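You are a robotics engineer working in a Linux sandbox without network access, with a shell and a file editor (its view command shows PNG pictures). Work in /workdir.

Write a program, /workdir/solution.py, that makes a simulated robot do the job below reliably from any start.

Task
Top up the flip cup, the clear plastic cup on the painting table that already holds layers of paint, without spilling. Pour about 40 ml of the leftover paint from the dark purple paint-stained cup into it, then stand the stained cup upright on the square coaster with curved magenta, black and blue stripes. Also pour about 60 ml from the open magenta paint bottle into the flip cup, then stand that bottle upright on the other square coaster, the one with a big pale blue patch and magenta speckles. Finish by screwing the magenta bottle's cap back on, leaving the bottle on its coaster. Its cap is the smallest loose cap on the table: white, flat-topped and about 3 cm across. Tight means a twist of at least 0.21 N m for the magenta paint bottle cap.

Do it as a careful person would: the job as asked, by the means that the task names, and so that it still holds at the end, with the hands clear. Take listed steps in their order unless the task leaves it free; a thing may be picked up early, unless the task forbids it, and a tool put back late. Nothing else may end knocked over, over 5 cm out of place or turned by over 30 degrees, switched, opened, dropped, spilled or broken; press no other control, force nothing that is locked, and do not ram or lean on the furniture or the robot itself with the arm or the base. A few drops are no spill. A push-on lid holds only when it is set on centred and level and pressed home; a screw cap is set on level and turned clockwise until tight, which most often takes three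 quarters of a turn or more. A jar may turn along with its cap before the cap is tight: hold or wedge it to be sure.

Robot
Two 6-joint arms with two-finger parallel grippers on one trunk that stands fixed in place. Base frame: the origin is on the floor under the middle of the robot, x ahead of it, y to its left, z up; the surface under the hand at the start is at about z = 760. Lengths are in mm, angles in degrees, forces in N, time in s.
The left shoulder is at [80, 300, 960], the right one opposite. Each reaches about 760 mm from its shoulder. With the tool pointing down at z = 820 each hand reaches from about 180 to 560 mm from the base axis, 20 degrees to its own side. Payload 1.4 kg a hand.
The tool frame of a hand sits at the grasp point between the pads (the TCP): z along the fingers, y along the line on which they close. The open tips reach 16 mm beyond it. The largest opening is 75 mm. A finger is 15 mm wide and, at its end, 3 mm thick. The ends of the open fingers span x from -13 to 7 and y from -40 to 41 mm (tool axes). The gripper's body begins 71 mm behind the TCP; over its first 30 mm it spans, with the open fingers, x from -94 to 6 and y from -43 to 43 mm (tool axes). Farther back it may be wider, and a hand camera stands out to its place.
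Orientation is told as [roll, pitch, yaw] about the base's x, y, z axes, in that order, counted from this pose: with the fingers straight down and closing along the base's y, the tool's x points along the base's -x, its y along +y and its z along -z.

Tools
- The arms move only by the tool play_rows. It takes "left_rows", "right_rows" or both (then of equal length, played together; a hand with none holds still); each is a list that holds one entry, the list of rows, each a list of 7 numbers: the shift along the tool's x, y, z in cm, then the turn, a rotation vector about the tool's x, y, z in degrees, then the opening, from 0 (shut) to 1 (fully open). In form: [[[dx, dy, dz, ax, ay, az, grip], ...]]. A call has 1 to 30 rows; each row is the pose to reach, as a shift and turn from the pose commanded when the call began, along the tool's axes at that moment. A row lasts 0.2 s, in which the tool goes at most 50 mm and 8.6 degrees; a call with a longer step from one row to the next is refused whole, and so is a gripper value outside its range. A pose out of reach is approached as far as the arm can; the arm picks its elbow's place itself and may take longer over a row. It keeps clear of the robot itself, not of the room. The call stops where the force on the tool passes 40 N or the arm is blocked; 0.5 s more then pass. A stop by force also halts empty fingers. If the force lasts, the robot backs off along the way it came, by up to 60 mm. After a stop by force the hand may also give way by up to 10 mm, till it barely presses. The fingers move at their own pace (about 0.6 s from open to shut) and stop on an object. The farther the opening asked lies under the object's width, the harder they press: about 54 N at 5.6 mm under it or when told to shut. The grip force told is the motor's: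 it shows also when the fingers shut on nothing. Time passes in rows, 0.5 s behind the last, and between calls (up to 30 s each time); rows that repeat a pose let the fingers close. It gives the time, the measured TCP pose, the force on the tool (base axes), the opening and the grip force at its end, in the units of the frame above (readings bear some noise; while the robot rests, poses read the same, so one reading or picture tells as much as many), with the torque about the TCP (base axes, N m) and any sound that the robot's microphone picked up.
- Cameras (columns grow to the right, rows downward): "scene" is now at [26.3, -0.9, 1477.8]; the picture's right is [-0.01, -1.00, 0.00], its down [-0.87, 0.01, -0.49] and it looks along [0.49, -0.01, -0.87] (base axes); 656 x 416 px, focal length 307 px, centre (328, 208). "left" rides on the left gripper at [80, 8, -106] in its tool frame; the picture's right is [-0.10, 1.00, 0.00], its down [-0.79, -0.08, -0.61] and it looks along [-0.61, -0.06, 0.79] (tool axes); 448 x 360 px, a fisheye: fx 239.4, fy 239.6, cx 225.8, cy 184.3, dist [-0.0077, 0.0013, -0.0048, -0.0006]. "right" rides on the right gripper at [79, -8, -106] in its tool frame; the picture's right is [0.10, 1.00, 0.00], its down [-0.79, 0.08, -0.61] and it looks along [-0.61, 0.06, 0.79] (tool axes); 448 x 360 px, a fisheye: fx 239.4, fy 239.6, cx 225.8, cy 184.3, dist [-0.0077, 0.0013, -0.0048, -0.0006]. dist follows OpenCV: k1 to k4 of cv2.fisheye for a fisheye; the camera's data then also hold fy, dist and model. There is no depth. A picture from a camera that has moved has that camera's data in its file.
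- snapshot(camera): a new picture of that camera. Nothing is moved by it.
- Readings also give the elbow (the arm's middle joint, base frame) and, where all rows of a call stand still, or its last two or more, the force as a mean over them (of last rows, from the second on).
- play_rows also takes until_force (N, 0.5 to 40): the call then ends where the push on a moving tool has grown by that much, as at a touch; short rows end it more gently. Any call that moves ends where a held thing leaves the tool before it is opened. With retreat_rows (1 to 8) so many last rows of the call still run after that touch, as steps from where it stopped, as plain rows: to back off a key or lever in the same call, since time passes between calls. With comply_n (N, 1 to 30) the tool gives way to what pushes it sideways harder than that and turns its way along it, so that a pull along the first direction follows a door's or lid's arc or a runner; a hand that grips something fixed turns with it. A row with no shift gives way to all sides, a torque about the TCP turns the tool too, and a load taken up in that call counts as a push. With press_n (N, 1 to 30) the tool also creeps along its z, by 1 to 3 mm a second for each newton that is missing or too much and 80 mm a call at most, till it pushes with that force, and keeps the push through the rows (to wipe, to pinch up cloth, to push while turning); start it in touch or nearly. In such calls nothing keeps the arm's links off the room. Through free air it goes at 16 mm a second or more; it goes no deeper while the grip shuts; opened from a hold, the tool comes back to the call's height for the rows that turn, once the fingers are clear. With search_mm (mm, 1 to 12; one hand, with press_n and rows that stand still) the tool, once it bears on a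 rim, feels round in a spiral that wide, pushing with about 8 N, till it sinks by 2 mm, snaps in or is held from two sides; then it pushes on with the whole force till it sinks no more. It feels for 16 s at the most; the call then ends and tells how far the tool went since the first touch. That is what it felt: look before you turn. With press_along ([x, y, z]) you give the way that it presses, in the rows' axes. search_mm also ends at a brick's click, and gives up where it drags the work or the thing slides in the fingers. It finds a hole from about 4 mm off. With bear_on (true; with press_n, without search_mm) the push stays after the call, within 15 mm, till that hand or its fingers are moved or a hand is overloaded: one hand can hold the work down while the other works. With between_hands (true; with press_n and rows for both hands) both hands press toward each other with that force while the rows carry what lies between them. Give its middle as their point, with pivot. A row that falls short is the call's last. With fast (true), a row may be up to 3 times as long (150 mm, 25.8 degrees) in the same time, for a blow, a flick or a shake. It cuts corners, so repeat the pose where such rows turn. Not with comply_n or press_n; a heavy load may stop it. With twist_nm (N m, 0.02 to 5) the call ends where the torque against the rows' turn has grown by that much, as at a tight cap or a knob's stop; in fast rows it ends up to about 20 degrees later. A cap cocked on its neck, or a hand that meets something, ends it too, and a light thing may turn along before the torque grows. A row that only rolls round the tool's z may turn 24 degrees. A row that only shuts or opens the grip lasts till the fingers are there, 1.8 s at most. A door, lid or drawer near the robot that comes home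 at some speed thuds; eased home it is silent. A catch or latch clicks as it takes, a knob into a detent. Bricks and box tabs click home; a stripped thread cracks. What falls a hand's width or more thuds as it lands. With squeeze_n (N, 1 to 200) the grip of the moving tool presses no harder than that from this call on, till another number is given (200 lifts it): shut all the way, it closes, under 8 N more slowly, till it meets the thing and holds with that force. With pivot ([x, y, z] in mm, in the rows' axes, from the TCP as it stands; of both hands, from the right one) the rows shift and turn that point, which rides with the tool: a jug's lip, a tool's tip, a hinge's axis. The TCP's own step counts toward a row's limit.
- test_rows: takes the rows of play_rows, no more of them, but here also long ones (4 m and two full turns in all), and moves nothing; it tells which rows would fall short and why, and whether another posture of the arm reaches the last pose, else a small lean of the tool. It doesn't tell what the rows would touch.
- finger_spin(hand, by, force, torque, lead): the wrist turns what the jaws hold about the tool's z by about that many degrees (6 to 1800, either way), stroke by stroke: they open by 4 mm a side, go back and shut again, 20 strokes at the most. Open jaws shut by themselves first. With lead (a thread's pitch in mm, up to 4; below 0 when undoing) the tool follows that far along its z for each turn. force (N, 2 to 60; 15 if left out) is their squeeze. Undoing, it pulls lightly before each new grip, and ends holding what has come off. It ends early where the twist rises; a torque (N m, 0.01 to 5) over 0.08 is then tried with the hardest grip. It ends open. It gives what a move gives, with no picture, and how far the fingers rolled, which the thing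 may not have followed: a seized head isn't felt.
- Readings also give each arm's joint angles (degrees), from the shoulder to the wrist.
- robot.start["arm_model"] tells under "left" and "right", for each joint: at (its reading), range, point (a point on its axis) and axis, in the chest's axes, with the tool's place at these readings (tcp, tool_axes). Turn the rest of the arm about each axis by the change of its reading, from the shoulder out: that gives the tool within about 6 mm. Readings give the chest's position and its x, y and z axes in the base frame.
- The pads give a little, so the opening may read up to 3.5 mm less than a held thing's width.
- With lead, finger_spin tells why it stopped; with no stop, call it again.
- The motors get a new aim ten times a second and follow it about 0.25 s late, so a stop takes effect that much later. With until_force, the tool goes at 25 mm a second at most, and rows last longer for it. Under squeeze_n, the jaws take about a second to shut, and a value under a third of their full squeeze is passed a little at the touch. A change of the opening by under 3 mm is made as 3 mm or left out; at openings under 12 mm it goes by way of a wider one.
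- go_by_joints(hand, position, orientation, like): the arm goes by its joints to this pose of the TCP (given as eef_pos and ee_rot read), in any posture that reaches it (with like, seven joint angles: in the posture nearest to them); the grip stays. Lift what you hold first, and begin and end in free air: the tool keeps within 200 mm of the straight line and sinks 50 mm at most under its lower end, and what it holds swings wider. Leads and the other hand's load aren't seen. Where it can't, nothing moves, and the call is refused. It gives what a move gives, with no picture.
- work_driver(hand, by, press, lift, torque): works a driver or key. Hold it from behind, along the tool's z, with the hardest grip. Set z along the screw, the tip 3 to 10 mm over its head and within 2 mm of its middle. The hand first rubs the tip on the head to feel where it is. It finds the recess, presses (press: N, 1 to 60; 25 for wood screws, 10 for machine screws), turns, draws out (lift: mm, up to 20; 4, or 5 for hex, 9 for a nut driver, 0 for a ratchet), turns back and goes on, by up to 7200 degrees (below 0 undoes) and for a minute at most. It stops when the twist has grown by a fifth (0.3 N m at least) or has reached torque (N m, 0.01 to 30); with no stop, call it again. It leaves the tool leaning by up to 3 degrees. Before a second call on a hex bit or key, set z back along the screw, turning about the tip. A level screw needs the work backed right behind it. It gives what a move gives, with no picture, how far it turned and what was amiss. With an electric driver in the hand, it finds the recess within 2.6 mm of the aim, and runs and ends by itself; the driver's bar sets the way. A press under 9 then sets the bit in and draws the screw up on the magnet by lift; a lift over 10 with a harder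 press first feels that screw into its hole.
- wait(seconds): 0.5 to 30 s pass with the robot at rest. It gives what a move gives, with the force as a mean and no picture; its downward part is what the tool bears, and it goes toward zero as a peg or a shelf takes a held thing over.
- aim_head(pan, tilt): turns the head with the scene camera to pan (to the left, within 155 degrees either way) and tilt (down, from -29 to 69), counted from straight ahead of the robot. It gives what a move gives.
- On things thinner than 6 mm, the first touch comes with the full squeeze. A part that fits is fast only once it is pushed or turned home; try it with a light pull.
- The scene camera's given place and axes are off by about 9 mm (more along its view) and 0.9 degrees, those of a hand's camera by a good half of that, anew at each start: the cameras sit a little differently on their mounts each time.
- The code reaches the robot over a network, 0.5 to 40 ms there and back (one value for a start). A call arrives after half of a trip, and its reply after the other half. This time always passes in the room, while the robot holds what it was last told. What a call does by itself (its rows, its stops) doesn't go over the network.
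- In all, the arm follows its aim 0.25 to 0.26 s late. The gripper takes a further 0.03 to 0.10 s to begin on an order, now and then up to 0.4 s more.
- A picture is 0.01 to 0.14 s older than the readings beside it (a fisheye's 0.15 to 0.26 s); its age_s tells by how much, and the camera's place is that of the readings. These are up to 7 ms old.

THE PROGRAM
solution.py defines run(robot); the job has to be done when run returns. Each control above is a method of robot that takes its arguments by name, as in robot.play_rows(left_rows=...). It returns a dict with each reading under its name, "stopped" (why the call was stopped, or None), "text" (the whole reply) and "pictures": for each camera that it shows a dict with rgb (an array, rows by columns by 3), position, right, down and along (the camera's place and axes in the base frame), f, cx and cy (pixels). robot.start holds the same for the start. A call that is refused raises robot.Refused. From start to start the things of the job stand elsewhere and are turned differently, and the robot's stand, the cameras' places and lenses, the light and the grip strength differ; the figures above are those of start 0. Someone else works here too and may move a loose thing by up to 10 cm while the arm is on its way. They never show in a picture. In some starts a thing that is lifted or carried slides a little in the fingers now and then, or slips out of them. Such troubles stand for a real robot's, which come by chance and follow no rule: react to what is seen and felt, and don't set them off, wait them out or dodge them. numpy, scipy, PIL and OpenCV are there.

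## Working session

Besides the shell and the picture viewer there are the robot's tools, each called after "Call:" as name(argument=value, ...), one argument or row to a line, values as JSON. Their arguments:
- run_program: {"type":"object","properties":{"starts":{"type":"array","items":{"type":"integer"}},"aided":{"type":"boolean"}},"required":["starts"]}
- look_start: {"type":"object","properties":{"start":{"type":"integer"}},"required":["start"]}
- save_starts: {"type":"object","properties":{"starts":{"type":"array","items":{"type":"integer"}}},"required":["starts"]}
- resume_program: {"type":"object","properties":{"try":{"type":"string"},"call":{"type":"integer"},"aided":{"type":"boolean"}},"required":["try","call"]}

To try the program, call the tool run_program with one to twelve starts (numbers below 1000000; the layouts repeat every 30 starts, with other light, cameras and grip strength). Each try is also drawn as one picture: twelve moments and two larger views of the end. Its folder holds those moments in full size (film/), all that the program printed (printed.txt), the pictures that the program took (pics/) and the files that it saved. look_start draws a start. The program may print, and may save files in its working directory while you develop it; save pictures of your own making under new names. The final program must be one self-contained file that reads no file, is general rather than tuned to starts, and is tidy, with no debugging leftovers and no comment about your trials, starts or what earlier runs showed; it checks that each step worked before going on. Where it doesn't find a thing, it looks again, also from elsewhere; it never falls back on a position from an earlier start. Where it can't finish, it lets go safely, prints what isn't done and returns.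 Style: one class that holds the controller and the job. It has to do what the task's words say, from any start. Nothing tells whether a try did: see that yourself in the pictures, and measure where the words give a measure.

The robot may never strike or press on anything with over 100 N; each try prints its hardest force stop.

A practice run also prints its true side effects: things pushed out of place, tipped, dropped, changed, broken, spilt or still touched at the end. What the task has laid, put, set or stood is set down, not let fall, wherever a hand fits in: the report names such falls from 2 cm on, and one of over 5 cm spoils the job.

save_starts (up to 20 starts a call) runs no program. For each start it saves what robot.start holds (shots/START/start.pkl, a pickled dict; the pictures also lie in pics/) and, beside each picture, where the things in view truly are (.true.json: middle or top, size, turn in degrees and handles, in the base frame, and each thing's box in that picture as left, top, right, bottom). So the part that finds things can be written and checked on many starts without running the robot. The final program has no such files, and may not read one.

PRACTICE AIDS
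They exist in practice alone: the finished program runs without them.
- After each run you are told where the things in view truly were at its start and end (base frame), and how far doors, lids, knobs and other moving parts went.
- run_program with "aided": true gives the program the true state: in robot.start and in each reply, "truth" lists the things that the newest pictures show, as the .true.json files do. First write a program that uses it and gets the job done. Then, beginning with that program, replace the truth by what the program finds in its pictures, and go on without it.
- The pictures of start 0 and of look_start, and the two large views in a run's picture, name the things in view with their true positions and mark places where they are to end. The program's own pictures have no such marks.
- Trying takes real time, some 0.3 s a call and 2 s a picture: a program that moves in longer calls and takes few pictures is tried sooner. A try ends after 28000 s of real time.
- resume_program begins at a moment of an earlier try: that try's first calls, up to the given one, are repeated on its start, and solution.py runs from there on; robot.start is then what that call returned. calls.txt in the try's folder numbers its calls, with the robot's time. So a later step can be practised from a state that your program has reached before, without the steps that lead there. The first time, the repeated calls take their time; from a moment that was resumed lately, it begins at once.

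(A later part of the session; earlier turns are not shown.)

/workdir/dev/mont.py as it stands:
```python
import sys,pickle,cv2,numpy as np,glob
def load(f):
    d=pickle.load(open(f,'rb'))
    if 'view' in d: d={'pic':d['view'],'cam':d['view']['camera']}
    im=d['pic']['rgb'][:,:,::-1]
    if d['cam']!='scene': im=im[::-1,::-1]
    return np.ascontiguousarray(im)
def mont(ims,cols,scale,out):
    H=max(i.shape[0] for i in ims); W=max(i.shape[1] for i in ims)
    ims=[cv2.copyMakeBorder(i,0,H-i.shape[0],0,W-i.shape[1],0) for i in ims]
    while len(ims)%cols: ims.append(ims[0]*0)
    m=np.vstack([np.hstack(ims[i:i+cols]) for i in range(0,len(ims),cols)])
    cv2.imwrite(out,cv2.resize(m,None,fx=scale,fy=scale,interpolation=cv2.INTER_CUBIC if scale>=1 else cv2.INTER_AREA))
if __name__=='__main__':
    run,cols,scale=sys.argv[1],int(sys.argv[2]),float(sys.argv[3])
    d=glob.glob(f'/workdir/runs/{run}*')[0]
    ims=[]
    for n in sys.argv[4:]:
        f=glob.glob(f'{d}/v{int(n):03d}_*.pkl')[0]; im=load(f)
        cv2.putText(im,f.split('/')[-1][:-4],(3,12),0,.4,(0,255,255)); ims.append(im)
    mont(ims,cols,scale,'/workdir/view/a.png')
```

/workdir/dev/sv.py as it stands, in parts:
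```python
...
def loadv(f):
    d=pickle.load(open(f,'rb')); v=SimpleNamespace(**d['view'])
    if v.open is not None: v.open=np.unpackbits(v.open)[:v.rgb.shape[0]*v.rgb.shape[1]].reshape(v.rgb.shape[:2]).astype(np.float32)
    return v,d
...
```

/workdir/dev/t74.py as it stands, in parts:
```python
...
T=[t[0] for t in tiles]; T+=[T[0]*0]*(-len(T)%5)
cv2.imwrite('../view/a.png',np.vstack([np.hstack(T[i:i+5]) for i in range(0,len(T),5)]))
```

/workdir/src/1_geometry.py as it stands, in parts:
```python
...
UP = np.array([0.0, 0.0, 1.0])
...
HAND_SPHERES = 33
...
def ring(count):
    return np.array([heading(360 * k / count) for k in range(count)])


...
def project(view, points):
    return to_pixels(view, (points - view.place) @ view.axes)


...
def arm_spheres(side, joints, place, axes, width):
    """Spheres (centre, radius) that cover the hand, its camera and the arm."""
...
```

```bash
cd /workdir; grep -v test_rows runs/036_start44/log.txt | awk -F'[][ ]' '$2>=375' | cut -c1-230
```

```text
[377 370] search bottle [163] 15 [ 0.3 -1.2] 0.75
[377 370] pursue left [304.9 -84.2 927.2] [ 63.  20.  97.  27. 110.  28.] 9
[380 374] search bottle [164] 15 [ 2.  -1.2] 0.82
[381 374] == reach_for left bottle -15
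[382 374] pursue left [ 335.8 -100.2  871. ] [ 71.  33. 125. -49. 145.  19.] 36
[387 384] unregistered 165 left
[387 384] search bottle [165] 12 [ 2.8 -1.7] 0.75
[390 389]   -> reach_for True 2s
[391 390] == seat_cap 112
[392 390] pursue right [ 391.4 -119.2  993.2] [ 25.  23.  72.  81.  66. -89.] 35
[397 402]   hold cap [166] [5.8 5.4] err [-0.1 -3.1 -0.5] tilt 0.4 0 w 30.4 => err [-0.5 -2.  -0.8] tilt 0.3 d [-0.9 -0.1  0.8] 0.1
[397 402]   mouth [ 387.  -120.1  938.2] d [-2.8 -5.1  0. ] rel [ 1.4  7.5 30.5] true rel [ 1.   5.  32.5] tilts 0 1
[402 405]   hold cap [167] [6.1 6.1] err [-0.2 -2.4 -0.1] tilt 0.2 0 w 30.4 => err [-0.3 -2.2 -0.3] tilt 0.3 d [-0.1  0.1  0.3] 0.1
[402 405]   mouth [ 387.1 -120.1  938.2] d [0.1 0.  0. ] rel [-0.5  0.3 27. ] true rel [-1.  -2.  28.5] tilts 0 1
[413 416]   lowered [ 0.8  0.6 -2.5] [1.3, 0.5, 5.5] true rel [ 1.  -4.   0.5] tilts 1 1
[418 420]   hold cap [168] [5.7 5.7] err [-0.8 -1.1 -0.7] tilt 0.4 0 w 30.4 => err [-0.7 -1.1 -0.5] tilt 0.3 d [-0.1 -0.2 -0.2] -0.2
[418 420]   mouth [ 386.3 -117.   936.6] d [-0.8  3.1  0. ] rel [ 1.9 -2.6 32.4] true rel [ 1.  -4.  32.5] tilts 0 1
[421 422]   hold cap [169] [6. 6.] err [-0.8 -0.9 -0.4] tilt 0.1 0 w 30.4 => err [-0.8 -0.9 -0.4] tilt 0.3 d [ 0.1  0.  -0. ] 0.3
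[421 422]   mouth [ 386.3 -117.   936.6] d [0. 0. 0.] rel [-0.2 -0.5 26.5] true rel [-1.  -2.  26.5] tilts 0 1
[434 434]   lowered [  0.4   0.5 -11. ] [2.2, 0.5, 4.7] true rel [  0.   -1.  -10.5] tilts 1 1
[435 435]   -> seat_cap [ 387.  -117.2  925.8] 2s
[435 435] == screw 112 32
[436 441]   swivel 32 80.3 False [-0.5  0.2 -1.3] [4.1, 2.1, -0.1] [0.12, 0.14, 0.11] 30.4 true rel [ -1.    0.  -11.5] tilts 0 1 [-69.0, -2.0]
[439 448]   swivel 112 -80.4 False [ 0.3 -0.3 -0.3] [-1.8, -0.3, -0.5] [-0.03, 0.01, -0.06] 43.4 true rel [ -1.    0.  -11.5] tilts 1 1 [-69.0, -2.0]
[441 458]   swivel 32 80.2 False [-1.4  0.1 -1.7] [4.7, 0.8, 0.7] [0.02, 0.1, 0.06] 30.4 true rel [ -1.    0.  -11.5] tilts 1 1 [-149.0, -2.0]
[444 465]   swivel 112 -80.0 False [-0.1 -0.2 -0.2] [-1.3, 0.4, 0.2] [-0.03, -0.05, -0.07] 43.4 true rel [ -1.    0.  -12.5] tilts 1 1 [-149.0, -2.0]
[446 474]   swivel 32 80.2 False [-1.4 -0.4 -1.5] [5.3, 1.2, 0.2] [0.04, 0.26, 0.11] 30.4 true rel [ -1.    0.  -13.5] tilts 1 1 [131.0, -2.0]
[449 481]   swivel 112 -80.0 False [ 1.  -0.8 -0.4] [0.5, 1.8, 1.0] [-0.11, -0.01, -0.04] 43.4 true rel [ -1.    0.  -12.5] tilts 1 1 [131.0, -2.0]
[451 486] >> play_rows ['stopped in row 7 (right hand): the torque grew by the amount asked; the commanded pose is now the measured one']
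[452 488]   swivel 32 21.8 True [-2.  -0.3 -0.7] [-1.9, -0.3, -0.7] [0.01, -0.01, -0.12] 30.5 true rel [ -1.    0.  -13.5] tilts 1 1 [109.0, -2.0]
[453 489]   twist 90.2 [-0.02, 0.03, -0.04] [0.0, 0.1, 0.4] [ 385.2 -117.7  925.1] true rel [ -1.    0.  -13.5] tilts 1 1 [109.0, -2.0]
[454 490]   twist 90.0 [0.04, 0.07, 0.1] [0.4, -0.2, -0.5] [ 385.  -117.3  925.1] true rel [ -1.    0.  -13.5] tilts 1 1 [109.0, -2.0]
[455 491]   twist 89.9 [0.03, 0.05, 0.2] [2.3, 0.6, 0.6] [ 385.  -117.4  925.1] true rel [ -1.    0.  -13.5] tilts 1 1 [109.0, -2.0]
[456 492]   twist 89.7 [0.03, 0.08, 0.26] [3.6, 0.3, 1.1] [ 385.  -117.4  925.1] true rel [ -1.    0.  -13.5] tilts 1 1 [109.0, -2.0]
[457 493]   twist 89.5 [0.02, 0.15, 0.38] [3.1, -0.4, 2.0] [ 384.9 -117.4  925.2] true rel [ -1.    0.  -13.5] tilts 1 1 [109.0, -2.0]
[458 494]   twist 89.5 [0.06, 0.09, 0.39] [3.9, -0.3, 0.9] [ 385.  -117.4  925.2] true rel [ -1.    0.  -13.5] tilts 1 1 [109.0, -2.0]
[459 494]   twist 89.0 [0.02, 0.15, 0.41] [4.2, -0.4, 1.9] [ 384.9 -117.4  925.1] true rel [ -1.    0.  -13.5] tilts 1 1 [108.0, -2.0]
[460 496]   twist 88.4 [0.05, 0.19, 0.41] [4.3, 0.4, 2.8] [ 385.  -117.5  925.1] true rel [ -1.    0.  -13.5] tilts 1 1 [108.0, -2.0]
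[461 496]   twist 87.6 [0.02, 0.16, 0.44] [4.7, -1.0, 2.6] [ 384.9 -117.5  925.1] true rel [ -1.    0.  -13.5] tilts 1 1 [107.0, -2.0]
[462 497]   twist 87.1 [0.07, 0.13, 0.44] [3.9, -0.5, 2.5] [ 384.9 -117.5  925.1] true rel [ -1.   -1.  -13.5] tilts 1 1 [106.0, -2.0]
[463 498]   twist 86.6 [0.0, 0.2, 0.43] [3.8, 0.3, 2.6] [ 384.7 -117.6  924.8] true rel [ -1.   -1.  -13.5] tilts 1 1 [106.0, -2.0]
[464 499]   twist 86.1 [0.02, 0.2, 0.42] [4.6, 0.0, 2.1] [ 384.8 -117.6  924.8] true rel [ -1.   -1.  -13.5] tilts 1 1 [105.0, -2.0]
[465 500]   twist 85.3 [0.06, 0.16, 0.42] [3.9, 0.0, 2.3] [ 384.8 -117.6  924.9] true rel [ -1.   -1.  -13.5] tilts 1 1 [105.0, -2.0]
[466 501]   twist 84.8 [-0.01, 0.21, 0.41] [4.6, -0.1, 2.6] [ 385.  -118.   924.8] true rel [ -1.   -1.  -13.5] tilts 1 1 [104.0, -2.0]
[467 502]   twist 84.2 [0.02, 0.13, 0.39] [5.0, 0.0, 2.1] [ 384.9 -117.7  924.8] true rel [ -1.   -1.  -13.5] tilts 1 1 [104.0, -2.0]
[468 503]   twist 83.8 [-0.01, 0.18, 0.44] [4.9, -0.8, 2.4] [ 384.9 -117.7  924.7] true rel [ -1.   -1.  -13.5] tilts 1 1 [104.0, -2.0]
[469 504]   twist 82.9 [0.06, 0.15, 0.41] [2.9, 0.0, 1.4] [ 384.9 -117.5  924.7] true rel [ -1.   -1.  -13.5] tilts 1 1 [103.0, -2.0]
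[470 505]   twist 82.4 [-0.01, 0.14, 0.42] [3.6, -0.7, 3.0] [ 384.9 -117.5  924.6] true rel [ -1.   -1.  -13.5] tilts 1 1 [103.0, -2.0]
[471 506]   twist 81.9 [-0.02, 0.17, 0.43] [3.8, 0.2, 2.6] [ 384.9 -117.4  924.6] true rel [ -1.   -1.  -13.5] tilts 1 1 [103.0, -2.0]
[472 507]   twist 81.0 [-0.01, 0.19, 0.38] [4.0, -0.1, 2.8] [ 385.1 -117.4  924.6] true rel [ -1.   -1.  -13.5] tilts 1 1 [103.0, -2.0]
[473 508]   twist 80.7 [0.11, 0.02, 0.44] [1.3, -1.7, 0.9] [ 384.8 -116.9  924.3] true rel [ -1.   -1.  -13.5] tilts 1 1 [103.0, -2.0]
[474 509]   twist 80.4 [-0.01, 0.09, 0.43] [2.4, -0.6, 1.6] [ 385.2 -117.5  924.5] true rel [ -1.   -1.  -13.5] tilts 1 1 [103.0, -2.0]
[477 514]   swivel 112 -30.9 False [-0.5 -0.7 -0.9] [-2.0, 0.0, -0.6] [-0.03, 0.0, -0.04] 43.2 true rel [ -1.   -1.  -13.5] tilts 1 1 [103.0, -2.0]
[479 517] >> play_rows ['stopped in row 3 (right hand): the torque grew by the amount asked; the commanded pose is now the measured one']
[480 519]   swivel 32 1.4 True [-2.5 -1.  -0.6] [-1.5, -0.7, -1.2] [-0.02, -0.04, -0.16] 30.5 true rel [ -1.   -1.  -13.5] tilts 1 1 [103.0, -2.0]
[481 520]   twist 110.3 [0.02, -0.02, 0.01] [-1.6, -1.1, -1.7] [ 384.7 -118.3  925.2] true rel [ -1.   -1.  -13.5] tilts 1 1 [103.0, -2.0]
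[482 520]   twist 110.1 [-0.05, 0.07, 0.07] [0.9, 1.2, 0.4] [ 384.7 -118.1  925.3] true rel [ -1.   -1.  -13.5] tilts 1 1 [103.0, -2.0]
[483 522]   twist 110.1 [0.02, 0.1, 0.18] [2.7, 1.9, 1.7] [ 384.6 -118.   925.3] true rel [ -1.   -1.  -13.5] tilts 1 1 [103.0, -2.0]
[484 522]   twist 110.0 [0.04, 0.12, 0.3] [3.4, 1.8, 2.0] [ 384.5 -117.9  925.3] true rel [ -1.   -1.  -13.5] tilts 1 1 [103.0, -2.0]
[485 523]   twist 109.7 [0.06, 0.12, 0.35] [4.4, 0.7, 2.5] [ 384.5 -117.7  925.3] true rel [ -1.   -1.  -13.5] tilts 1 1 [102.0, -2.0]
[486 524]   twist 109.6 [0.05, 0.23, 0.44] [5.0, 0.1, 2.1] [ 384.4 -117.8  925.3] true rel [ -1.   -1.  -13.5] tilts 1 1 [102.0, -2.0]
[487 525]   twist 109.0 [0.02, 0.19, 0.44] [4.1, 0.3, 2.7] [ 384.3 -117.8  925.3] true rel [ -1.   -1.  -13.5] tilts 1 1 [102.0, -2.0]
[488 526]   twist 108.3 [0.05, 0.2, 0.45] [4.2, -0.6, 2.3] [ 384.3 -117.9  925.3] true rel [ -1.    0.  -13.5] tilts 1 1 [101.0, -2.0]
[488 526] PRINT The cap is tight after 264 degrees, at about 0.32 N m.
[488 526] == inspect
[489 527] == release right 52
[492 531] pursue right [ 340. -340. 1015.] [ -7.  -5.  99.  66.  89. -10.] 29
[494 537] == release left 52
[497 541] pursue left [ 340.  340. 1015.] [-8. -4. 98. 65. 88. -7.] 39
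[500 548] == stands_on cup striped coaster
[500 548] search cup [170] 15 [-0.8 -0.2] 0.74
[500 548] search striped coaster [170] 120 [  12.1 -120.4] 0.51
[500 548]   -> stands_on True 0s
[502 549] == stands_on bottle pale coaster
[502 549] search bottle [171] 15 [ 1.3 -1.2] 0.75
[502 549] search pale coaster [171] 120 [-2.9  3.6] 0.8
[502 549]   -> stands_on True 0s
[502 549] PRINT The job is done.
```

```bash
cd /workdir/dev; cat sv.py | head -30; cat > t76.py <<'E'
from sv import *
import glob,pickle
np.set_printoptions(precision=1,suppress=True,linewidth=200)
for run in sys.argv[1:]:
  print(run)
  for f in sorted(glob.glob(f'../runs/{run}/v*_own.pkl')+glob.glob(f'../runs/{run}/v*_mark.pkl')):
    d=pickle.load(open(f,'rb')); h,(p,a),w=d['held']['left']
    if h is None or h.name!='cup': continue
    S=arm_spheres('left',np.zeros((4,3)),p,a,w)[:HAND_SPHERES]; low=S[:,2]-S[:,3]
    t=d['T'].get('paint stained cup')
    if low.min()<790: print(' ',f[-20:],'tcp',p,'pitch',round(np.degrees(np.arcsin(-a[2,2])),1),'low',round(low.min(),1),low.argmin(),'foot',p+a@h.foot,'true',t and (t['centre'],t['tilt']),d['off'])
E
python3 t76.py 036_start46 036_start49 036_start32 036_start44; cd ..; python3 - <<'E'
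import pickle,numpy as np
f=open('runs/036_start46/record.pkl','rb')
while True:
    try: n,tool,a,r=pickle.load(f)
    except EOFError: break
    if 60<=n<=78 or 160<=n<=190:
        t=[x for x in r.get('truth') or [] if x['name']=='paint stained cup']
        print(n,tool,r.get('left_eef_pos'),r.get('left_ee_rot'),r.get('left_wrist_force'),r.get('left_ft_torque'),r.get('left_gripper_width'),[(x['centre'],x['tilt']) for x in t])
E
```

```text
import sys,pickle,glob,importlib.util,numpy as np,cv2,time
from mont import mont
np.set_printoptions(precision=1,suppress=True,linewidth=170)
src=''.join(open(f).read() for f in sorted(glob.glob('/workdir/src/[0-9]_*.py')))
exec(compile(src,'all','exec'))
NAMES={'cup':'paint stained cup','flip cup':'flip cup','striped coaster':'magenta and black coaster','bottle':'magenta paint bottle','pale coaster':'pale blue and magenta coaster','cap':'magenta paint bottle cap'}
def surveys(pat='015*'):
    for f in sorted(glob.glob(f'/workdir/runs/{pat}/survey.pkl'),key=lambda f:int(f.split('start')[1].split('/')[0])):
        d=pickle.load(open(f,'rb')); j=PaintJob.__new__(PaintJob); j.calibration=d['cal']; j.covariance=d['cov']; j.arms=d['arms']; j.scene=d['scene']; j.things={}
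        V=[d['scene']]+d['views']
        for v in V: j.place_camera(v,j.calibration); v.edges={}
        yield int(f.split('start')[1].split('/')[0]),j,V,{k:d['T'][n] for k,n in NAMES.items()}
def crop(v,P,mm,px=120):
    c=project(v,P); s=np.linalg.norm(P-v.place)/v.focal[0]; a=(np.arange(px)-px/2+.5)*mm/px/s
    g=np.dstack(np.meshgrid(a,a))*(1 if v.lens is None else -1)+c
    return np.ascontiguousarray(sample(v.rgb,g,cv2.INTER_CUBIC)[:,:,::-1])
def loadv(f):
    d=pickle.load(open(f,'rb')); v=SimpleNamespace(**d['view'])
    if v.open is not None: v.open=np.unpackbits(v.open)[:v.rgb.shape[0]*v.rgb.shape[1]].reshape(v.rgb.shape[:2]).astype(np.float32)
    return v,d
def draw(im,v,shape,foot,axes=np.eye(3),c=(0,255,0),o=(0,0),k=1):
    P,D,W=outline(shape,((v.place-foot)@axes)[None])
    for p in project(v,foot+P[0][W[0]>0]@axes.T): cv2.circle(im,tuple((((p-o)+.5)*k-.5).round().astype(int).tolist()),1,c,-1)
def zoom(v,centre,half,k,mask=None):
    o=(np.array(centre)-half).astype(int); im=cv2.getRectSubPix(np.ascontiguousarray(v.rgb[:,:,::-1]),(2*half,2*half),tuple((o+half-.5).tolist()))
    if mask is not None:
        m=cv2.getRectSubPix(mask.astype(np.float32),(2*half,2*half),tuple((o+half-.5).tolist())); im[m<.5]=im[m<.5]*.6+np.array([70,0,0])
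    return cv2.resize(im,None,fx=k,fy=k,interpolation=cv2.INTER_CUBIC),o
036_start46
  6/v014_left_mark.pkl tcp [459.6 249.5 793.2] pitch 41.9 low 758.6 8 foot [459.6 248.  760. ] true ([457.0, 245.0, 822.0], 0) [4.8 4.5 0. ]
  46/v067_left_own.pkl tcp [321.2 239.4 800.3] pitch 33.6 low 751.4 8 foot [321.4 236.8 785.6] true ([321.0, 238.0, 852.0], 1) [4.8 4.5 0. ]
036_start49
  9/v014_left_mark.pkl tcp [453.5 266.8 795.8] pitch 42.0 low 761.9 17 foot [453.6 266.7 760. ] true ([457.0, 268.0, 822.0], 0) [-4.6  0.   0. ]
  49/v068_left_own.pkl tcp [329.6 127.9 813.4] pitch 40.4 low 776.5 17 foot [329.7 127.9 782.6] true ([332.0, 127.0, 846.0], 1) [-4.6  0.   0. ]
036_start32
  2/v014_left_mark.pkl tcp [458.8 148.9 794.9] pitch 41.9 low 761.0 8 foot [458.8 148.9 760. ] true ([467.0, 148.0, 822.0], 0) [-8.   1.6  0. ]
  32/v066_left_own.pkl tcp [302.8 115.9 816.4] pitch 41.9 low 782.5 8 foot [302.8 115.8 781.5] true ([311.0, 116.0, 845.0], 0) [-8.   1.6  0. ]
036_start44
  4/v013_left_mark.pkl tcp [483.7 154.4 795.9] pitch 41.9 low 761.9 17 foot [483.9 152.5 760. ] true ([491.0, 154.0, 822.0], 0) [-5.1 -0.6  0. ]
  44/v069_left_own.pkl tcp [333.5  25.1 817.4] pitch 41.8 low 783.0 8 foot [332.7  23.2 781.5] true ([340.0, 25.0, 843.0], 2) [-5.1 -0.6  0. ]
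60 snapshot None None None None None [([459.0, 246.0, 822.0], 0)]
61 play_rows [445.3, 326.4, 804.7] [-2.1, 49.8, 101.8] [1.6, 1.0, -0.3] [0.01, 0.06, -0.02] 74.9 [([459.0, 246.0, 822.0], 0)]
62 play_rows [446.9, 324.3, 805.0] [-2.4, 50.1, 101.5] [-1.0, -0.7, 2.8] [0.11, 0.07, 0.0] 74.9 [([459.0, 246.0, 822.0], 0)]
63 play_rows [445.2, 323.2, 803.5] [-3.4, 50.0, 100.3] [-1.9, -0.5, -1.3] [-0.02, -0.04, 0.02] 74.9 [([459.0, 246.0, 822.0], 0)]
64 play_rows [446.6, 324.3, 804.5] [-2.2, 50.0, 102.0] [3.5, 4.1, -2.5] [-0.09, -0.02, -0.01] 74.9 [([459.0, 246.0, 822.0], 0)]
65 play_rows [444.7, 323.4, 804.7] [-2.7, 50.1, 100.9] [-1.4, -1.4, -0.1] [-0.01, -0.02, 0.03] 74.9 [([459.0, 246.0, 822.0], 0)]
66 wait [444.7, 323.4, 804.7] [-2.7, 50.1, 100.9] [-2.5, -0.5, 0.2] [0.0, -0.04, 0.02] 74.9 [([459.0, 246.0, 822.0], 0)]
67 snapshot None None None None None [([459.0, 246.0, 822.0], 0)]
68 play_rows [456.6, 253.5, 803.4] [-1.5, 50.0, 101.6] [4.4, 4.4, -3.8] [0.06, 0.08, -0.06] 74.9 [([459.0, 246.0, 822.0], 0)]
69 play_rows [459.7, 253.8, 807.5] [-2.3, 50.4, 100.5] [-3.0, -1.2, 0.3] [-0.02, -0.03, 0.02] 74.9 [([459.0, 246.0, 822.0], 0)]
70 play_rows [454.7, 252.6, 802.2] [-0.3, 50.3, 102.7] [-4.0, -2.8, 2.6] [-0.04, -0.04, 0.02] 74.9 [([459.0, 246.0, 822.0], 0)]
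71 play_rows [459.8, 253.1, 806.7] [-2.1, 50.2, 100.5] [-3.1, -1.7, 0.7] [-0.02, -0.03, 0.03] 74.9 [([459.0, 246.0, 822.0], 0)]
72 play_rows [456.6, 253.3, 802.7] [-1.4, 50.3, 101.9] [3.1, 1.9, -1.4] [-0.02, 0.01, -0.03] 74.9 [([459.0, 246.0, 822.0], 0)]
73 play_rows [455.7, 253.6, 802.7] [-0.7, 50.4, 102.5] [-1.6, -0.6, -0.6] [-0.1, -0.06, 0.01] 64.6 [([457.0, 245.0, 822.0], 0)]
74 snapshot None None None None None [([457.0, 245.0, 822.0], 0)]
75 play_rows [456.2, 254.1, 869.6] [-0.6, 50.0, 102.6] [1.1, -1.2, -1.9] [-0.02, -0.07, -0.01] 64.3 [([457.0, 246.0, 888.0], 0)]
76 wait [456.3, 254.2, 869.7] [-0.6, 50.0, 102.6] [0.0, -0.1, -1.8] [-0.03, -0.04, -0.01] 64.3 [([457.0, 246.0, 888.0], 0)]
77 snapshot None None None None None [([457.0, 246.0, 888.0], 0)]
78 snapshot None None None None None [([457.0, 246.0, 888.0], 0)]
160 snapshot None None None None None [([576.0, 190.0, 971.0], 64)]
161 test_rows None None None None None [([576.0, 190.0, 971.0], 64)]
162 play_rows [313.1, 244.3, 842.7] [-2.0, 53.5, 101.2] [-1.6, -1.9, 3.3] [0.04, 0.12, -0.01] 60.2 [([314.0, 233.0, 879.0], 4)]
163 snapshot None None None None None [([314.0, 233.0, 879.0], 4)]
164 wait [312.8, 244.0, 842.2] [-1.9, 53.5, 101.3] [-0.3, -0.7, 2.1] [0.07, 0.06, 0.0] 60.2 [([314.0, 232.0, 879.0], 4)]
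165 snapshot None None None None None [([314.0, 232.0, 879.0], 4)]
166 wait [312.8, 244.0, 842.2] [-1.8, 53.5, 101.3] [1.1, 0.6, 1.2] [0.05, 0.06, -0.02] 60.2 [([314.0, 232.0, 879.0], 4)]
167 snapshot None None None None None [([314.0, 232.0, 879.0], 4)]
168 play_rows [319.5, 244.2, 811.4] [-2.1, 57.3, 102.2] [-4.8, -0.5, 10.4] [1.11, 0.22, 0.31] 60.0 [([321.0, 236.0, 849.0], 1)]
169 play_rows [319.7, 245.8, 812.8] [-2.4, 58.7, 102.2] [-5.4, 1.3, 17.8] [1.92, 0.41, 0.34] 60.0 [([320.0, 238.0, 852.0], 1)]
170 play_rows [319.2, 245.5, 811.8] [-1.9, 58.6, 102.8] [-2.4, 9.9, 23.0] [2.76, 0.71, 0.05] 60.0 [([321.0, 238.0, 852.0], 1)]
171 play_rows [319.2, 245.5, 810.9] [-2.0, 58.3, 102.8] [-4.3, 7.7, 28.7] [3.29, 0.8, 0.1] 60.0 [([321.0, 238.0, 852.0], 1)]
172 play_rows [318.5, 245.0, 808.2] [-1.2, 58.3, 103.4] [-5.6, 6.1, 32.8] [3.85, 0.65, 0.97] 60.0 [([321.0, 238.0, 852.0], 1)]
173 snapshot None None None None None [([321.0, 238.0, 852.0], 1)]
174 play_rows [317.4, 244.0, 808.1] [-1.0, 58.2, 103.4] [-4.4, 9.0, 33.8] [3.82, 0.79, 0.89] 60.2 [([321.0, 238.0, 852.0], 1)]
175 play_rows [317.8, 243.9, 807.1] [-1.2, 57.8, 102.9] [-5.5, 7.8, 34.4] [3.89, 0.69, 1.06] 60.2 [([320.0, 237.0, 851.0], 1)]
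176 play_rows [317.6, 242.0, 817.2] [0.6, 60.0, 105.1] [-0.8, -0.1, 5.5] [0.39, 0.05, 0.26] 60.2 [([319.0, 235.0, 855.0], 2)]
177 wait [317.7, 242.1, 817.0] [0.4, 60.0, 104.9] [-1.2, 0.8, 6.2] [0.53, 0.07, 0.31] 60.0 [([319.0, 235.0, 855.0], 2)]
178 play_rows [314.1, 241.2, 811.4] [-2.1, 57.2, 101.2] [0.5, 0.3, 2.1] [0.27, 0.11, -0.01] 60.2 [([315.0, 231.0, 849.0], 1)]
179 play_rows [315.8, 242.9, 812.1] [-1.5, 57.9, 102.3] [-3.9, -5.2, 10.4] [0.69, -0.21, 0.17] 60.0 [([316.0, 233.0, 851.0], 1)]
180 play_rows [315.6, 242.5, 811.5] [-2.0, 57.9, 101.8] [-4.6, -0.7, 16.1] [1.59, -0.02, 0.48] 60.0 [([316.0, 233.0, 851.0], 1)]
181 play_rows [315.5, 243.0, 811.1] [-1.9, 57.8, 101.8] [-5.9, -1.7, 18.4] [1.86, -0.05, 0.59] 60.0 [([315.0, 233.0, 851.0], 1)]
182 play_rows [315.6, 243.4, 811.3] [-1.8, 58.1, 102.0] [-8.2, -4.1, 21.4] [2.16, -0.16, 0.7] 59.8 [([315.0, 233.0, 852.0], 1)]
183 play_rows [315.3, 242.2, 811.0] [-1.9, 58.1, 101.6] [-7.1, 1.0, 25.3] [3.07, -0.08, 0.81] 59.8 [([315.0, 233.0, 852.0], 1)]
184 play_rows [315.0, 241.6, 813.5] [-2.2, 58.6, 101.2] [-1.5, 2.0, 8.2] [0.85, 0.05, 0.34] 60.0 [([315.0, 234.0, 852.0], 1)]
185 play_rows [312.4, 240.9, 814.5] [-1.0, 59.0, 102.3] [-3.6, 2.3, 9.7] [1.37, 0.01, 0.74] 74.4 [([312.0, 226.0, 829.0], 0)]
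186 play_rows [302.4, 314.9, 808.6] [-2.1, 56.0, 101.6] [0.6, -2.7, 3.3] [0.19, -0.02, 0.04] 74.9 [([312.0, 226.0, 829.0], 0)]
187 wait [302.4, 314.9, 808.6] [-2.1, 56.0, 101.6] [0.0, -2.7, 3.2] [0.16, 0.02, 0.03] 74.9 [([312.0, 226.0, 829.0], 0)]
188 snapshot None None None None None [([312.0, 226.0, 829.0], 0)]
189 wait [302.4, 314.9, 808.6] [-2.1, 56.0, 101.6] [-0.2, -2.8, 4.5] [0.2, -0.02, 0.03] 74.9 [([312.0, 226.0, 829.0], 0)]
190 snapshot None None None None None [([312.0, 226.0, 829.0], 0)]
```

```bash
cd /workdir; grep -v test_rows runs/036_start46/log.txt | awk -F'[][ ]' '$2>=60 && $2<=170' | grep -E "own|mark|hold" | cut -c1-220; for s in 49 32 44; do echo $s;  grep -E "own|mark|hold cup|hold bottle" runs/036_start$s/log.txt | grep -E "CHANGED|hold|mark" | cut -c1-200; done
```

```text
[74 107]   mark 14 [-3.5  1.  -1.4] [0. 0. 0.] 0.66 err [-2.2 -1.5  0. ] tilt 0.0 0 w 64.6
[78 110]   own 16 [-0.2 -0.2] [6.5 6.5 6.6] err [-1.7 -2.   0.2] tilt 0.4 0 w 64.3
[85 123]   own 18 [2.2 6.5] [5.9 0.7 6.6] CHANGED False err [ 0.3 -3.4 -2.4] tilt 61.0 61 w 62.4
[89 127]   own 20 [2.  3.2] [4.8 1.8 6.6] CHANGED False err [-0.2 -0.9 -2.4] tilt 62.2 62 w 61.9
[92 128]   own 22 [0.5 0.5] [4.9 4.8 6.6] err [ 0.  -1.1 -1.2] tilt 61.4 62 w 61.9
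[95 129]   own 24 [0. 0.] [4.8 4.8 6.6] err [-0.5 -3.9 -1.3] tilt 64.3 64 w 61.9
[98 130]   own 26 [0.5 0.5] [4.9 4.8 6.6] err [-0.3 -3.4 -1.5] tilt 65.7 66 w 61.9
[101 131]   own 28 [0. 0.] [4.9 4.9 6.6] err [-0.4 -3.9 -1. ] tilt 68.1 68 w 61.9
[104 132]   own 30 [0. 0.] [4.9 4.9 6.6] err [-0.8 -3.3 -1.4] tilt 69.9 70 w 61.9
[107 133]   own 32 [0.8 0.5] [4.9 4.8 6.6] err [ 0.  -3.9 -1.1] tilt 71.8 72 w 61.9
[110 134]   own 34 [0. 0.] [4.8 4.8 6.6] err [-0.4 -3.6 -2. ] tilt 74.1 74 w 61.9
[113 135]   own 36 [0. 0.] [4.9 4.9 6.6] err [-0.1 -2.3 -1.7] tilt 76.4 77 w 61.9
[116 136]   own 38 [0. 0.] [4.9 4.9 6.6] err [-0.3 -3.4 -2.2] tilt 77.9 78 w 61.9
[119 137]   own 40 [0. 0.] [4.9 4.9 6.6] err [-0.2 -3.1 -1.6] tilt 80.0 80 w 61.9
[122 138]   own 42 [0. 0.] [4.9 4.9 6.6] err [-0.2 -2.7 -1.9] tilt 80.9 81 w 61.9
[125 139]   own 44 [0. 0.] [4.9 4.9 6.6] err [ 0.1 -1.9 -2.3] tilt 81.1 81 w 61.7
[128 140]   own 46 [0. 0.] [4.9 4.9 6.6] err [ 0.1 -1.8 -2.3] tilt 81.1 81 w 61.7
[131 141]   own 48 [0. 0.] [4.9 4.9 6.6] err [ 0.  -3.3 -2.5] tilt 81.9 82 w 61.7
[134 142]   own 50 [0. 0.] [4.9 4.9 6.6] err [-0.  -1.7 -1.9] tilt 83.3 84 w 61.7
[137 143]   own 52 [0. 0.] [4.9 4.9 6.6] err [-0.5 -2.4 -2.7] tilt 83.3 84 w 61.7
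[140 144]   own 54 [0.5 0.2] [4.9 4.9 6.6] err [-0.7 -3.4 -2.7] tilt 83.9 84 w 61.7
[143 145]   own 56 [0.5 0.2] [4.8 4.8 6.6] err [-0.6 -2.5 -2.5] tilt 84.7 85 w 61.7
[146 146]   own 58 [0. 0.] [4.9 4.9 6.6] err [-0.6 -1.8 -1.8] tilt 86.0 86 w 61.4
[156 159]   own 62 [-1.  1.] [1.9 1.1 6.6] err [ 0.2  3.2 -3.1] tilt 60.9 63 w 60.2
[163 172]   own 64 [-1.  1.] [1.8 0.6 6.6] err [-3.9 -0.3 -6.7] tilt 0.9 4 w 60.2
[167 174]   hold cup [65, 66] [6.4 5.3] err [-4.1  0.4 -7.2] tilt 0.8 4 w 60.2 => err [-3.6 -2.6  1.2] tilt 3.5 d [ 6.7  0.1 -5.2] -2.8
[167 174] == set_down left -79
49
[71 102]   mark 14 [-2.2 -0.6 -0.7] [0. 0. 0.] 0.77 err [ 1.2 -1.3  0. ] tilt 0.0 0 w 65.6
[165 169]   own 65 [1.8 5. ] [6.7 3.2 7.7] CHANGED False err [ 2.2  0.3 -1.8] tilt 2.2 3 w 63.4
[169 171]   hold cup [66, 67] [6.4 6.2] err [ 2.2  0.4 -1.7] tilt 2.2 3 w 63.4
[206 214]   mark 75 [-3.4 -1.4  0.3] [-0.3 -1.1  0.3] 0.58 err [ 2.7 -0.4  0. ] tilt 0.0 0 w 55.7
[319 281]   own 142 [-5. -3.] [6.  4.2 5.8] CHANGED False err [ 2.4 -5.   0.5] tilt 53.9 54 w 55.4
[331 298]   hold bottle [145, 146] [7.2 6.9] err [1.4 0.4 0.4] tilt 0.9 1 w 55.4
[335 301]   own 148 [-3.5 -4. ] [5.  3.9 5.8] CHANGED False err [ 0.8  3.8 -3. ] tilt 2.8 1 w 55.4
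32
[62 98]   mark 14 [-1.7 -0.9  1.4] [0. 0. 0.] 0.79 err [-0.2 -0.8  0. ] tilt 0.0 0 w 65.8
[156 165]   hold cup [64, 65] [7.2 6.9] err [ 0.5 -1.4 -1.1] tilt 0.7 1 w 65.5
[199 213]   mark 73 [-3.7 -0.9  3.3] [-0.1 -0.7  0.1] 0.64 err [2.9 0.3 0. ] tilt 0.0 0 w 55.6
[221 240]   own 81 [-4.5 -2.5] [5.6 4.3 6.4] CHANGED False err [ 3.4 -2.2  2.3] tilt 52.3 53 w 55.6
[336 304]   hold bottle [149, 150] [7.7 6.4] err [0.7 1.8 2.3] tilt 0.9 2 w 55.6 => err [-0.6 -1.2  3.1] tilt 1.4 d [ 0.4  0.  -4.1] 0.5
44
[62 99]   mark 13 [-2.1  0.2  1.1] [0. 0. 0.] 0.8 err [-2. -1. -0.] tilt 0.0 0 w 65.3
[158 176]   hold cup [65, 66] [6.9 6.7] err [-1.8 -1.5  0.2] tilt 0.6 2 w 65.0
[199 228]   mark 76 [-2.7  1.1  1.8] [ 0.5 -1.3 -0.3] 0.62 err [ 3.2  2.3 -0. ] tilt 0.0 0 w 56.9
[332 316]   hold bottle [152, 153] [6.6 6.2] err [ 1.8  0.5 -2.6] tilt 0.7 1 w 56.2
```

```bash
cd /workdir; cat src/2_vision.py
```

```text
def edge_field(view, sigma):
    """Strength and doubled direction of the colour edges in a view."""
    if sigma not in view.edges:
        image = np.log(view.rgb.astype(np.float32) + 25)
        grey = image.mean(-1, keepdims=True)
        image = blur(grey + 1.5 * blur(image - grey, 0.6), 0.6 * sigma)
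        dx, dy = (cv2.Sobel(image, cv2.CV_32F, a, 1 - a, scale=0.125) for a in (1, 0))
        field = np.dstack([(dx * dx - dy * dy).sum(-1), 2 * (dx * dy).sum(-1)])
        energy = np.linalg.norm(field, axis=-1, keepdims=True)
        floor = 1.5 * np.median(energy)
        if sigma < 1:
            field = field / (energy + floor) ** 0.75 / (8 * floor) ** 0.25
        else:
            field = field / (energy + floor)
        view.edges[sigma] = blur(field, 0.8 * sigma)
    return view.edges[sigma]


def edge_match(view, sigma, points, directions):
    """How clearly a view shows edges that run through these points along these directions."""
    pixels = project(view, points)
    x, y = np.moveaxis(project(view, points + directions) - pixels, -1, 0)
    normals = np.dstack([y * y - x * x, -2 * x * y]) / (x * x + y * y + 1e-9)[..., None]
    return (sample(edge_field(view, sigma), pixels) * normals).sum(-1)


def flanks(shape, eyes, levels):
    """Points, directions and normals of a round thing's two sides as seen from several places."""
    radii = np.interp(levels, *shape.T)
    slopes = (np.interp(levels + 2, *shape.T) - np.interp(levels - 2, *shape.T)) / 4
    cosines = (radii + slopes * (eyes[:, 2:] - levels)) / np.hypot(eyes[:, :1], eyes[:, 1:2])
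    sides = np.arccos(np.clip(cosines, -1, 1))
    outward = around(np.c_[sides, -sides], eyes)
    radii, slopes, levels = (np.r_[values, values][:, None] for values in (radii, slopes, levels))
    return (outward * radii + levels * UP, outward * slopes + UP,
            (outward - slopes * UP) / np.hypot(1, slopes), np.abs(np.c_[cosines, cosines]) < 0.93)


def around(angles, eyes):
    """Level directions at these angles (radians) from the direction of each eye."""
    angles = angles + np.arctan2(eyes[:, 1:2], eyes[:, :1])
    return np.dstack([np.cos(angles), np.sin(angles), np.zeros_like(angles)])


def outline(shape, eyes):
    """Points, directions and weights of a round thing's outline as seen from several places."""
    height, radius = shape[-1]
    levels = (np.arange(12) + 0.5) / 12 * height if height > 30 else np.array([5.0, 11.0])
    points, directions, _, seen = flanks(shape, eyes, levels)
    angles = np.linspace(-np.pi, np.pi, 24 if radius > 13 else 8, endpoint=False)
    rim, foot = around(angles, eyes), around(np.linspace(-1.1, 1.1, 7), eyes)
    return (np.hstack([points, rim * radius + height * UP, foot * shape[0, 1]]),
            np.hstack([directions, np.cross(UP, rim), np.cross(UP, foot)]),
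            np.c_[seen, (eyes[:, 2:] > height) | (np.abs(angles) < 1.3), np.repeat(seen[:, :1], 7, 1)])


def paint_map(view, name):
    """How much each pixel has the colour of the bottle or of the stained cup."""
    red, green, blue = np.moveaxis(blur(view.rgb.astype(np.float32), 0.8), -1, 0)
    total = red + green + blue + 30
    if name != 'cup':
        tint = np.minimum(np.minimum(red - green, 2 * (red - blue)), 3 * (blue - green)) / total
        return np.clip(tint * 12 - 0.6, 0, 1)
    dark = np.clip((0.55 - green / np.percentile(green, 70)) * 5, 0, 1)
    return dark * np.clip((blue - red) / total * 10 + 0.6, 0, 1)


def likeness(name, view, feet, axes, mask, sigma):
    """Match and visible share of a round thing at each of many poses in one view."""
    shape = SHAPES[name]
    height, radius = shape[-1]
    eyes = np.einsum('ni,nij->nj', view.place - feet, axes)
    toward = eyes[:, None] * [1, 1, 0] / np.hypot(eyes[:, :1], eyes[:, 1:2])[..., None]
    circle = ring(24)[None]

    def turned(local):
        return local @ axes.transpose(0, 2, 1)

    def pixels_of(local):
        return project(view, feet[:, None] + turned(local))

    def mean_of(values, pixels, weights=1, slack=1):
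        visible = weights * sample(mask, pixels)
        return (values * visible).sum(1) / (visible.sum(1) + slack)

    def edges_along(points, directions, weights=1):
        edges = edge_match(view, sigma, feet[:, None] + turned(points), turned(directions))
        return mean_of(edges, pixels_of(points), weights, 4)

    def across(*offsets):
        levels = np.linspace(0.1, 0.9, 6)[:, None] * height
        return pixels_of(np.concatenate(
            [np.cross(UP, toward) * (share * np.interp(levels, *shape.T) + extra) + levels * UP
             for share, extra in offsets], 1))

    points, directions, weights = outline(shape, eyes)
    match = edges_along(points, directions, weights)
    grey = np.log(blur(view.rgb.mean(-1, dtype=np.float32), 0.6 * sigma) + 15)
    if name == 'cap' and feet[0, 2] < TABLE + 30:
        middle, inner, outer = (sample(grey, pixels_of(circle * r + height * UP))
                                for r in (7, 12.5, 18.5))
        side = sample(grey, pixels_of(points[:, -7:] + 8 * UP))
        uneven = np.c_[middle, inner].std(1, keepdims=True)
        step = (inner - outer) / (0.03 + 2 * uneven)
        step = np.maximum(np.tanh(step), 0.4 * np.tanh(-step)).mean(1)
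        shaded = np.tanh((middle.mean(1, keepdims=True) - side) / (0.06 + 2 * uneven)).mean(1)
        match = np.sqrt(np.maximum(match, 0) * step * (0.6 + 0.4 * shaded))
    elif name == 'flip cup':
        paint = circle * (np.interp(view.level, *shape.T) - CUP_WALL) + view.level * UP
        rim, wall = pixels_of(circle * radius + height * UP), across((-0.6, 0), (0.6, 0))
        outward = rim - rim.mean(1, keepdims=True)
        outward *= (1.5 + sigma) / (np.linalg.norm(outward, axis=-1, keepdims=True) + 1e-9)
        ridge = 2 * sample(grey, rim) - sample(grey, rim + outward) - sample(grey, rim - outward)
        dark = np.clip((np.percentile(grey, 70) - 0.7 - sample(grey, wall)) * 5, 0, 1)
        match = (0.6 * match + 0.25 * edges_along(paint, np.cross(UP, circle))
                 + 0.2 * mean_of(np.tanh(10 * ridge), rim) - 0.4 * mean_of(dark, wall))
    elif name != 'cap':
        painted = paint_map(view, name)
        inside, outside = across((-0.7, 0), (0, 0), (0.7, 0)), across((-1, -14), (1, 14))
        match = (0.6 * match + 0.4 * mean_of(sample(painted, inside), inside)
                 - 0.24 * mean_of(sample(painted, outside), outside))
    return match, (weights * sample(mask, pixels_of(points))).sum(1) / weights.sum(1)


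def joint_likeness(name, views, masks, feet, axes, sigma):
    """The match over all views, each counted by how much of the thing it shows."""
    total, weight = 0, 0
    for view, mask in zip(views, masks):
        match, share = likeness(name, view, feet, axes, mask, sigma)
        share = np.clip(2 * share - 0.4, 0, 1)
        total, weight = total + match * share, weight + share
    return total / np.maximum(weight, 0.7)


def held_likeness(name, view, feet, axes, sigma):
    """Match of the cup or the bottle at each of many poses, seen by the hand that holds it."""
    red, green, _ = np.moveaxis(blur(view.rgb.astype(np.float32), sigma), -1, 0)

    def turned(local):
        return local @ axes.transpose(0, 2, 1)

    def step(image, points, across):
        high, low = (sample(image, project(view, feet[:, None] + turned(points + side * across)))
                     for side in (1, -1))
        return np.tanh(2 * (high - low) * (high * low != 0)).mean(1)

    if name == 'cup':
        circle = ring(40)[None]
        return step(np.log(red + 20), circle * 43.5 + 123 * UP, circle * (0.3 + 0.3 * sigma))
    eyes = np.einsum('ni,nij->nj', view.place - feet, axes)
    points, directions, normals, _ = flanks(SHAPES[name], eyes, np.r_[22:90:5, 124:147:2.5])
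    redness = (red - green) / (2 * blur(np.maximum(red - green, 0), 8) + 20)
    edges = edge_match(view, sigma, feet[:, None] + turned(points), turned(directions)).mean(1)
    return (step(redness, points, -normals * (0.3 + 0.5 * sigma)) + edges) / 2


def upright(count):
    return np.broadcast_to(np.eye(3), (count, 3, 3))


def grid_around(centre, reach, step):
    x, y = (np.arange(-r, r + step / 2, step) for r in np.broadcast_to(reach, 2))
    return centre + np.dstack([*np.meshgrid(x, y, indexing='ij'), np.zeros((len(x), len(y)))])


def search_round(name, views, masks, centre, reach, taken=()):
    """Best foot point of an upright round thing near a centre, and its match."""
    feet = grid_around(centre, reach, 3 if name == 'cap' else 5).reshape(-1, 3)
    for foot, radius in taken:
        free = np.linalg.norm((feet - foot)[:, :2], axis=1) > radius
        feet = feet[free] if free.any() else feet
    match = np.concatenate([joint_likeness(name, views, masks, part, upright(len(part)), 1.6)
                            for part in np.array_split(feet, len(feet) // 3000 + 1)])
    results = []
    for _ in range(3):
        foot = feet[match.argmax()]
        match[np.linalg.norm(feet - foot, axis=1) < 20] = -1
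        for step, sigma in ((1.5, 1.0), (0.7, 0.7), (0.25, 0.7)):
            near = grid_around(foot, 3 * step, step).reshape(-1, 3)
            foot = near[joint_likeness(name, views, masks, near, upright(len(near)), sigma).argmax()]
        results.append((foot, joint_likeness(name, views, masks, foot[None], upright(1), 1.0)[0]))
    return max(results, key=lambda result: result[1])


def search_coaster(name, views, masks, centre, reach):
    """Best middle of a coaster near a centre by its pattern of magenta, and its match."""
    step, half = 3, 24
    spots = grid_around(centre, np.add(reach, step * half), step)
    total, weight = 0, 1e-3
    for view, mask in zip(views, masks):
        redness = blur(view.rgb[..., 0].astype(np.float32) - view.rgb[..., 1], 1)
        pixels = project(view, spots + COASTER_SHAPE[-1, 0] * UP)
        values, visible = sample(redness, pixels), sample(mask, pixels)
        if visible.max() > 0.5:
            total = total + (values - np.median(values[visible > 0.5])) * visible
            weight = weight + visible
    if np.isscalar(total):
        return centre, 0.0
    top_view = blur((total / weight).astype(np.float32), 0.8)
    pattern = np.pad(np.array([list(row) for row in PATTERNS[name]], np.float32) - 2, 1)
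    cells = grid_around(np.zeros(3), step * half, step)
    match = np.max([
        cv2.matchTemplate(top_view, sample(pattern, (cells @ turn([0, 0, yaw]))[..., 1::-1] / 9.8 + 5.5),
                          cv2.TM_CCOEFF_NORMED) for yaw in range(0, 360, 6)], 0)
    match *= cv2.blur((weight > 0.5).astype(np.float32), (33, 33))[half:-half, half:-half] > 0.5
    row, column = np.unravel_index(match.argmax(), match.shape)
    return spots[row + half, column + half], float(match.max())


def search_mouth(view, centre):
    """Best middle of the bottle's mouth near a centre at that height, and its match."""
    circle, painted = ring(36)[None], paint_map(view, 'bottle')
    for reach, step, sigma in ((16, 0.8, 1.0), (1.5, 0.15, 0.7)):
        centres = grid_around(centre, reach, step).reshape(-1, 1, 3)
        match = edge_match(view, sigma, centres + MOUTH_RADIUS * circle, np.cross(UP, circle)).mean(1)
        match *= sample(painted, project(view, centres + 0.75 * MOUTH_RADIUS * circle)).mean(1)
        centre = centres[match.argmax(), 0]
    return centre, match.max()


def fit_pose(score, pivot, foot, axes, spread):
    """Pose near a guess that scores best, its score and that of the guess.

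    The rows of spread are the likely shifts and turns about the pivot.
    """
    random = np.random.default_rng(0)
    mean, scatter = np.zeros(len(spread)), np.eye(len(spread))
    for sigma in (3.0, 3.0, 1.6, 1.6, 1.0, 1.0, 0.7, 0.7, 0.7):
        trials = random.multivariate_normal(mean, scatter, 500)
        trials[0] = mean
        changes = trials @ spread
        rotations = Rotation.from_rotvec(changes[:, 3:], degrees=True).as_matrix()
        feet = pivot + changes[:, :3] + rotations @ (foot - pivot)
        match = score(feet, rotations @ axes, sigma)
        best = trials[np.argsort(0.004 * (trials ** 2).sum(1) - match)[:40]]
        mean, scatter = best.mean(0), 1.5 * np.cov(best.T) + 1e-4 * np.eye(len(spread))
    feet, axes = np.array([feet[0], foot]), np.array([rotations[0] @ axes, axes])
    return feet[0], axes[0], *score(feet, axes, 1.0)


def search_slip(score, foot, axes, pinch):
    """Turn and slide of a held thing that score best, that score and the one without any."""
    slip = np.zeros(3)
    for reach, step, sigma in (((36, 21), 1.5, 1.6), (2, 0.25, 1.0)):
        slips = np.vstack([np.zeros(3), *grid_around(slip, reach, step)])
        match = score(*slipped(foot, axes, pinch, slips), sigma)
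        best = np.argmax(match - np.abs(slips) @ [0.001, 0.003, 0])
        slip = slips[best]
    return slip, match[best], match[0]


def make_gauge(view, foot):
    """Pixels of the flip cup's far inner wall, of its paint and of its surroundings."""
    def in_sight(points, radius):
        rays = view.place - foot - points
        at_rim = points + rays * (FLIP_SHAPE[-1, 0] - points[..., 2:]) / rays[..., 2:]
        return project(view, foot + points), np.hypot(at_rim[..., 0], at_rim[..., 1]) < radius

    arc = np.array([heading(azimuth_of(foot - view.place) + angle) for angle in np.linspace(-60, 60, 49)])
    radii = np.interp(LEVELS, *FLIP_SHAPE.T) - CUP_WALL
    nearby = np.zeros(view.open.shape, np.uint8)
    cv2.circle(nearby, tuple(project(view, foot + 30 * UP).astype(int).tolist()), 75, 1, -1)
    hide(nearby, view, foot + np.vstack([ring(16) * 40 + z * UP for z in (50, 150)]))
    gauge = SimpleNamespace(nearby=np.argwhere(nearby * view.open > 0.5)[:, ::-1].astype(float),
                            first=detail(view.rgb), creep=np.zeros(2),
                            pattern=0, count=0, swell=0, rise=0, unsure=0)
    gauge.wall, gauge.showing = in_sight(radii[:, None, None] * arc + LEVELS[:, None, None] * UP, 41)
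    gauge.base, gauge.contrast = paint_level(gauge, view, view.level - 6, view.level + 8)
    square = grid_around(np.zeros(3), 26, 1.0)
    disc = square[np.linalg.norm(square, axis=-1) < 26]
    gauge.surface, gauge.direct = in_sight(disc + (gauge.base + SWELLS)[:, None, None] * UP, 42.5)
    follow_pattern(gauge, view)
    return gauge


def detail(rgb):
    grey = np.log(rgb.mean(-1, dtype=np.float32) + 20)
    return blur(grey, 1) - blur(grey, 4)


def track_creep(gauge, view):
    """Follow the slow creep of the resting camera by the flip cup's surroundings."""
    now, first = detail(view.rgb), sample(gauge.first, gauge.nearby)
    slope = np.c_[tuple(sample(part, gauge.nearby) for part in np.gradient(gauge.first)[::-1])]
    for tolerance in np.geomspace(0.05, 0.012, 10):
        error = first - sample(now, gauge.nearby + gauge.creep)
        weighted = slope.T / (1 + (error / tolerance) ** 2) ** 2
        gauge.creep += np.linalg.solve(weighted @ slope + 1e-6 * np.eye(2), weighted @ error)


def paint_level(gauge, view, lowest, highest):
    """Height at which the far wall changes from paint to bare plastic, and its contrast."""
    track_creep(gauge, view)
    grey = sample(view.rgb[..., :2].mean(-1, dtype=np.float32), gauge.wall + gauge.creep)
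    step = 10
    contrast = np.zeros_like(grey)
    contrast[step:-step] = (grey[2 * step:] - grey[:-2 * step]) * gauge.showing[:-2 * step]
    contrast = blur(contrast, 2).clip(0).sum(1) / (gauge.showing.sum(1) + 6) / np.median(grey[-100:])
    contrast[(LEVELS < lowest) | (LEVELS > highest)] = 0
    peak = (contrast - 0.7 * contrast.max()).clip(0) * (np.abs(LEVELS - LEVELS[contrast.argmax()]) < 4)
    return (peak @ LEVELS + 1e-9 * lowest) / (peak.sum() + 1e-9), contrast.max()


def follow_pattern(gauge, view):
    """Update how far the marbling that floats on the paint has risen; tell whether it was seen."""
    green = view.rgb[..., 1].astype(np.float32)
    now = sample(blur(green, 0.6), gauge.surface + gauge.creep) / np.percentile(green, 70)
    if np.any(gauge.count):
        weights = gauge.direct * (gauge.count > 0) + 1e-9
        a, b = ((values - np.average(values, 1, weights)[:, None]) * np.sqrt(weights)
                for values in np.broadcast_arrays(now, gauge.pattern / (gauge.count + 1e-9)))
        match = (a * b).sum(1) / np.sqrt((a * a).sum(1) * (b * b).sum(1) + 1e-9)
    else:
        match = 1 - np.abs(SWELLS)
    best = np.argmax(match * (SWELLS > gauge.swell - 2.5) * (SWELLS < gauge.swell + 9))
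    if match[best] > 0.5:
        new = gauge.direct[best] * (gauge.count < 4)
        gauge.pattern, gauge.count = gauge.pattern + now[best] * new, gauge.count + new
        gauge.swell = SWELLS[best]
    return match[best] > 0.5
```

```bash
cd /workdir/dev; cat > t77.py <<'E'
from sv import *
ims=[]
for n in eval(sys.argv[2]):
    f=glob.glob(f'../runs/{sys.argv[1]}/v{n:03d}_*.pkl')[0]; v,d=loadv(f); im=np.ascontiguousarray(v.rgb[:,:,::-1]).copy()
    h=d['held'][v.camera][0]
    if h is not None and hasattr(h,'seen'):
        P=h.seen[0]+(ring(40)*43.5+123*UP)@h.seen[1].T
        for p in project(v,P): cv2.circle(im,tuple(p.round().astype(int).tolist()),1,(0,255,0),-1)
    cv2.putText(im,str(n),(5,20),0,.7,(0,255,255),2); ims.append(im)
cv2.imwrite('view/a.png',np.vstack([np.hstack(ims[i:i+3]) for i in range(0,len(ims),3)]))
E
python3 t77.py 036_start46 '(14,18,58,62,64,67)'; ls view ../view 2>/dev/null | head
```

```text
../view:
a.png
b.png
ov0.png
ov1.png
ov2.png
ov3.png
```

```bash
cd /workdir/dev; sed -i "s|'view/a.png'|'../view/a.png'|" t77.py; python3 t77.py 036_start46 '(14,18,58,62,64,67)'; ls -la ../view/a.png
```

```text
-rw-r--r-- 1 agent agent 1581773 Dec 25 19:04 ../view/a.png
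```

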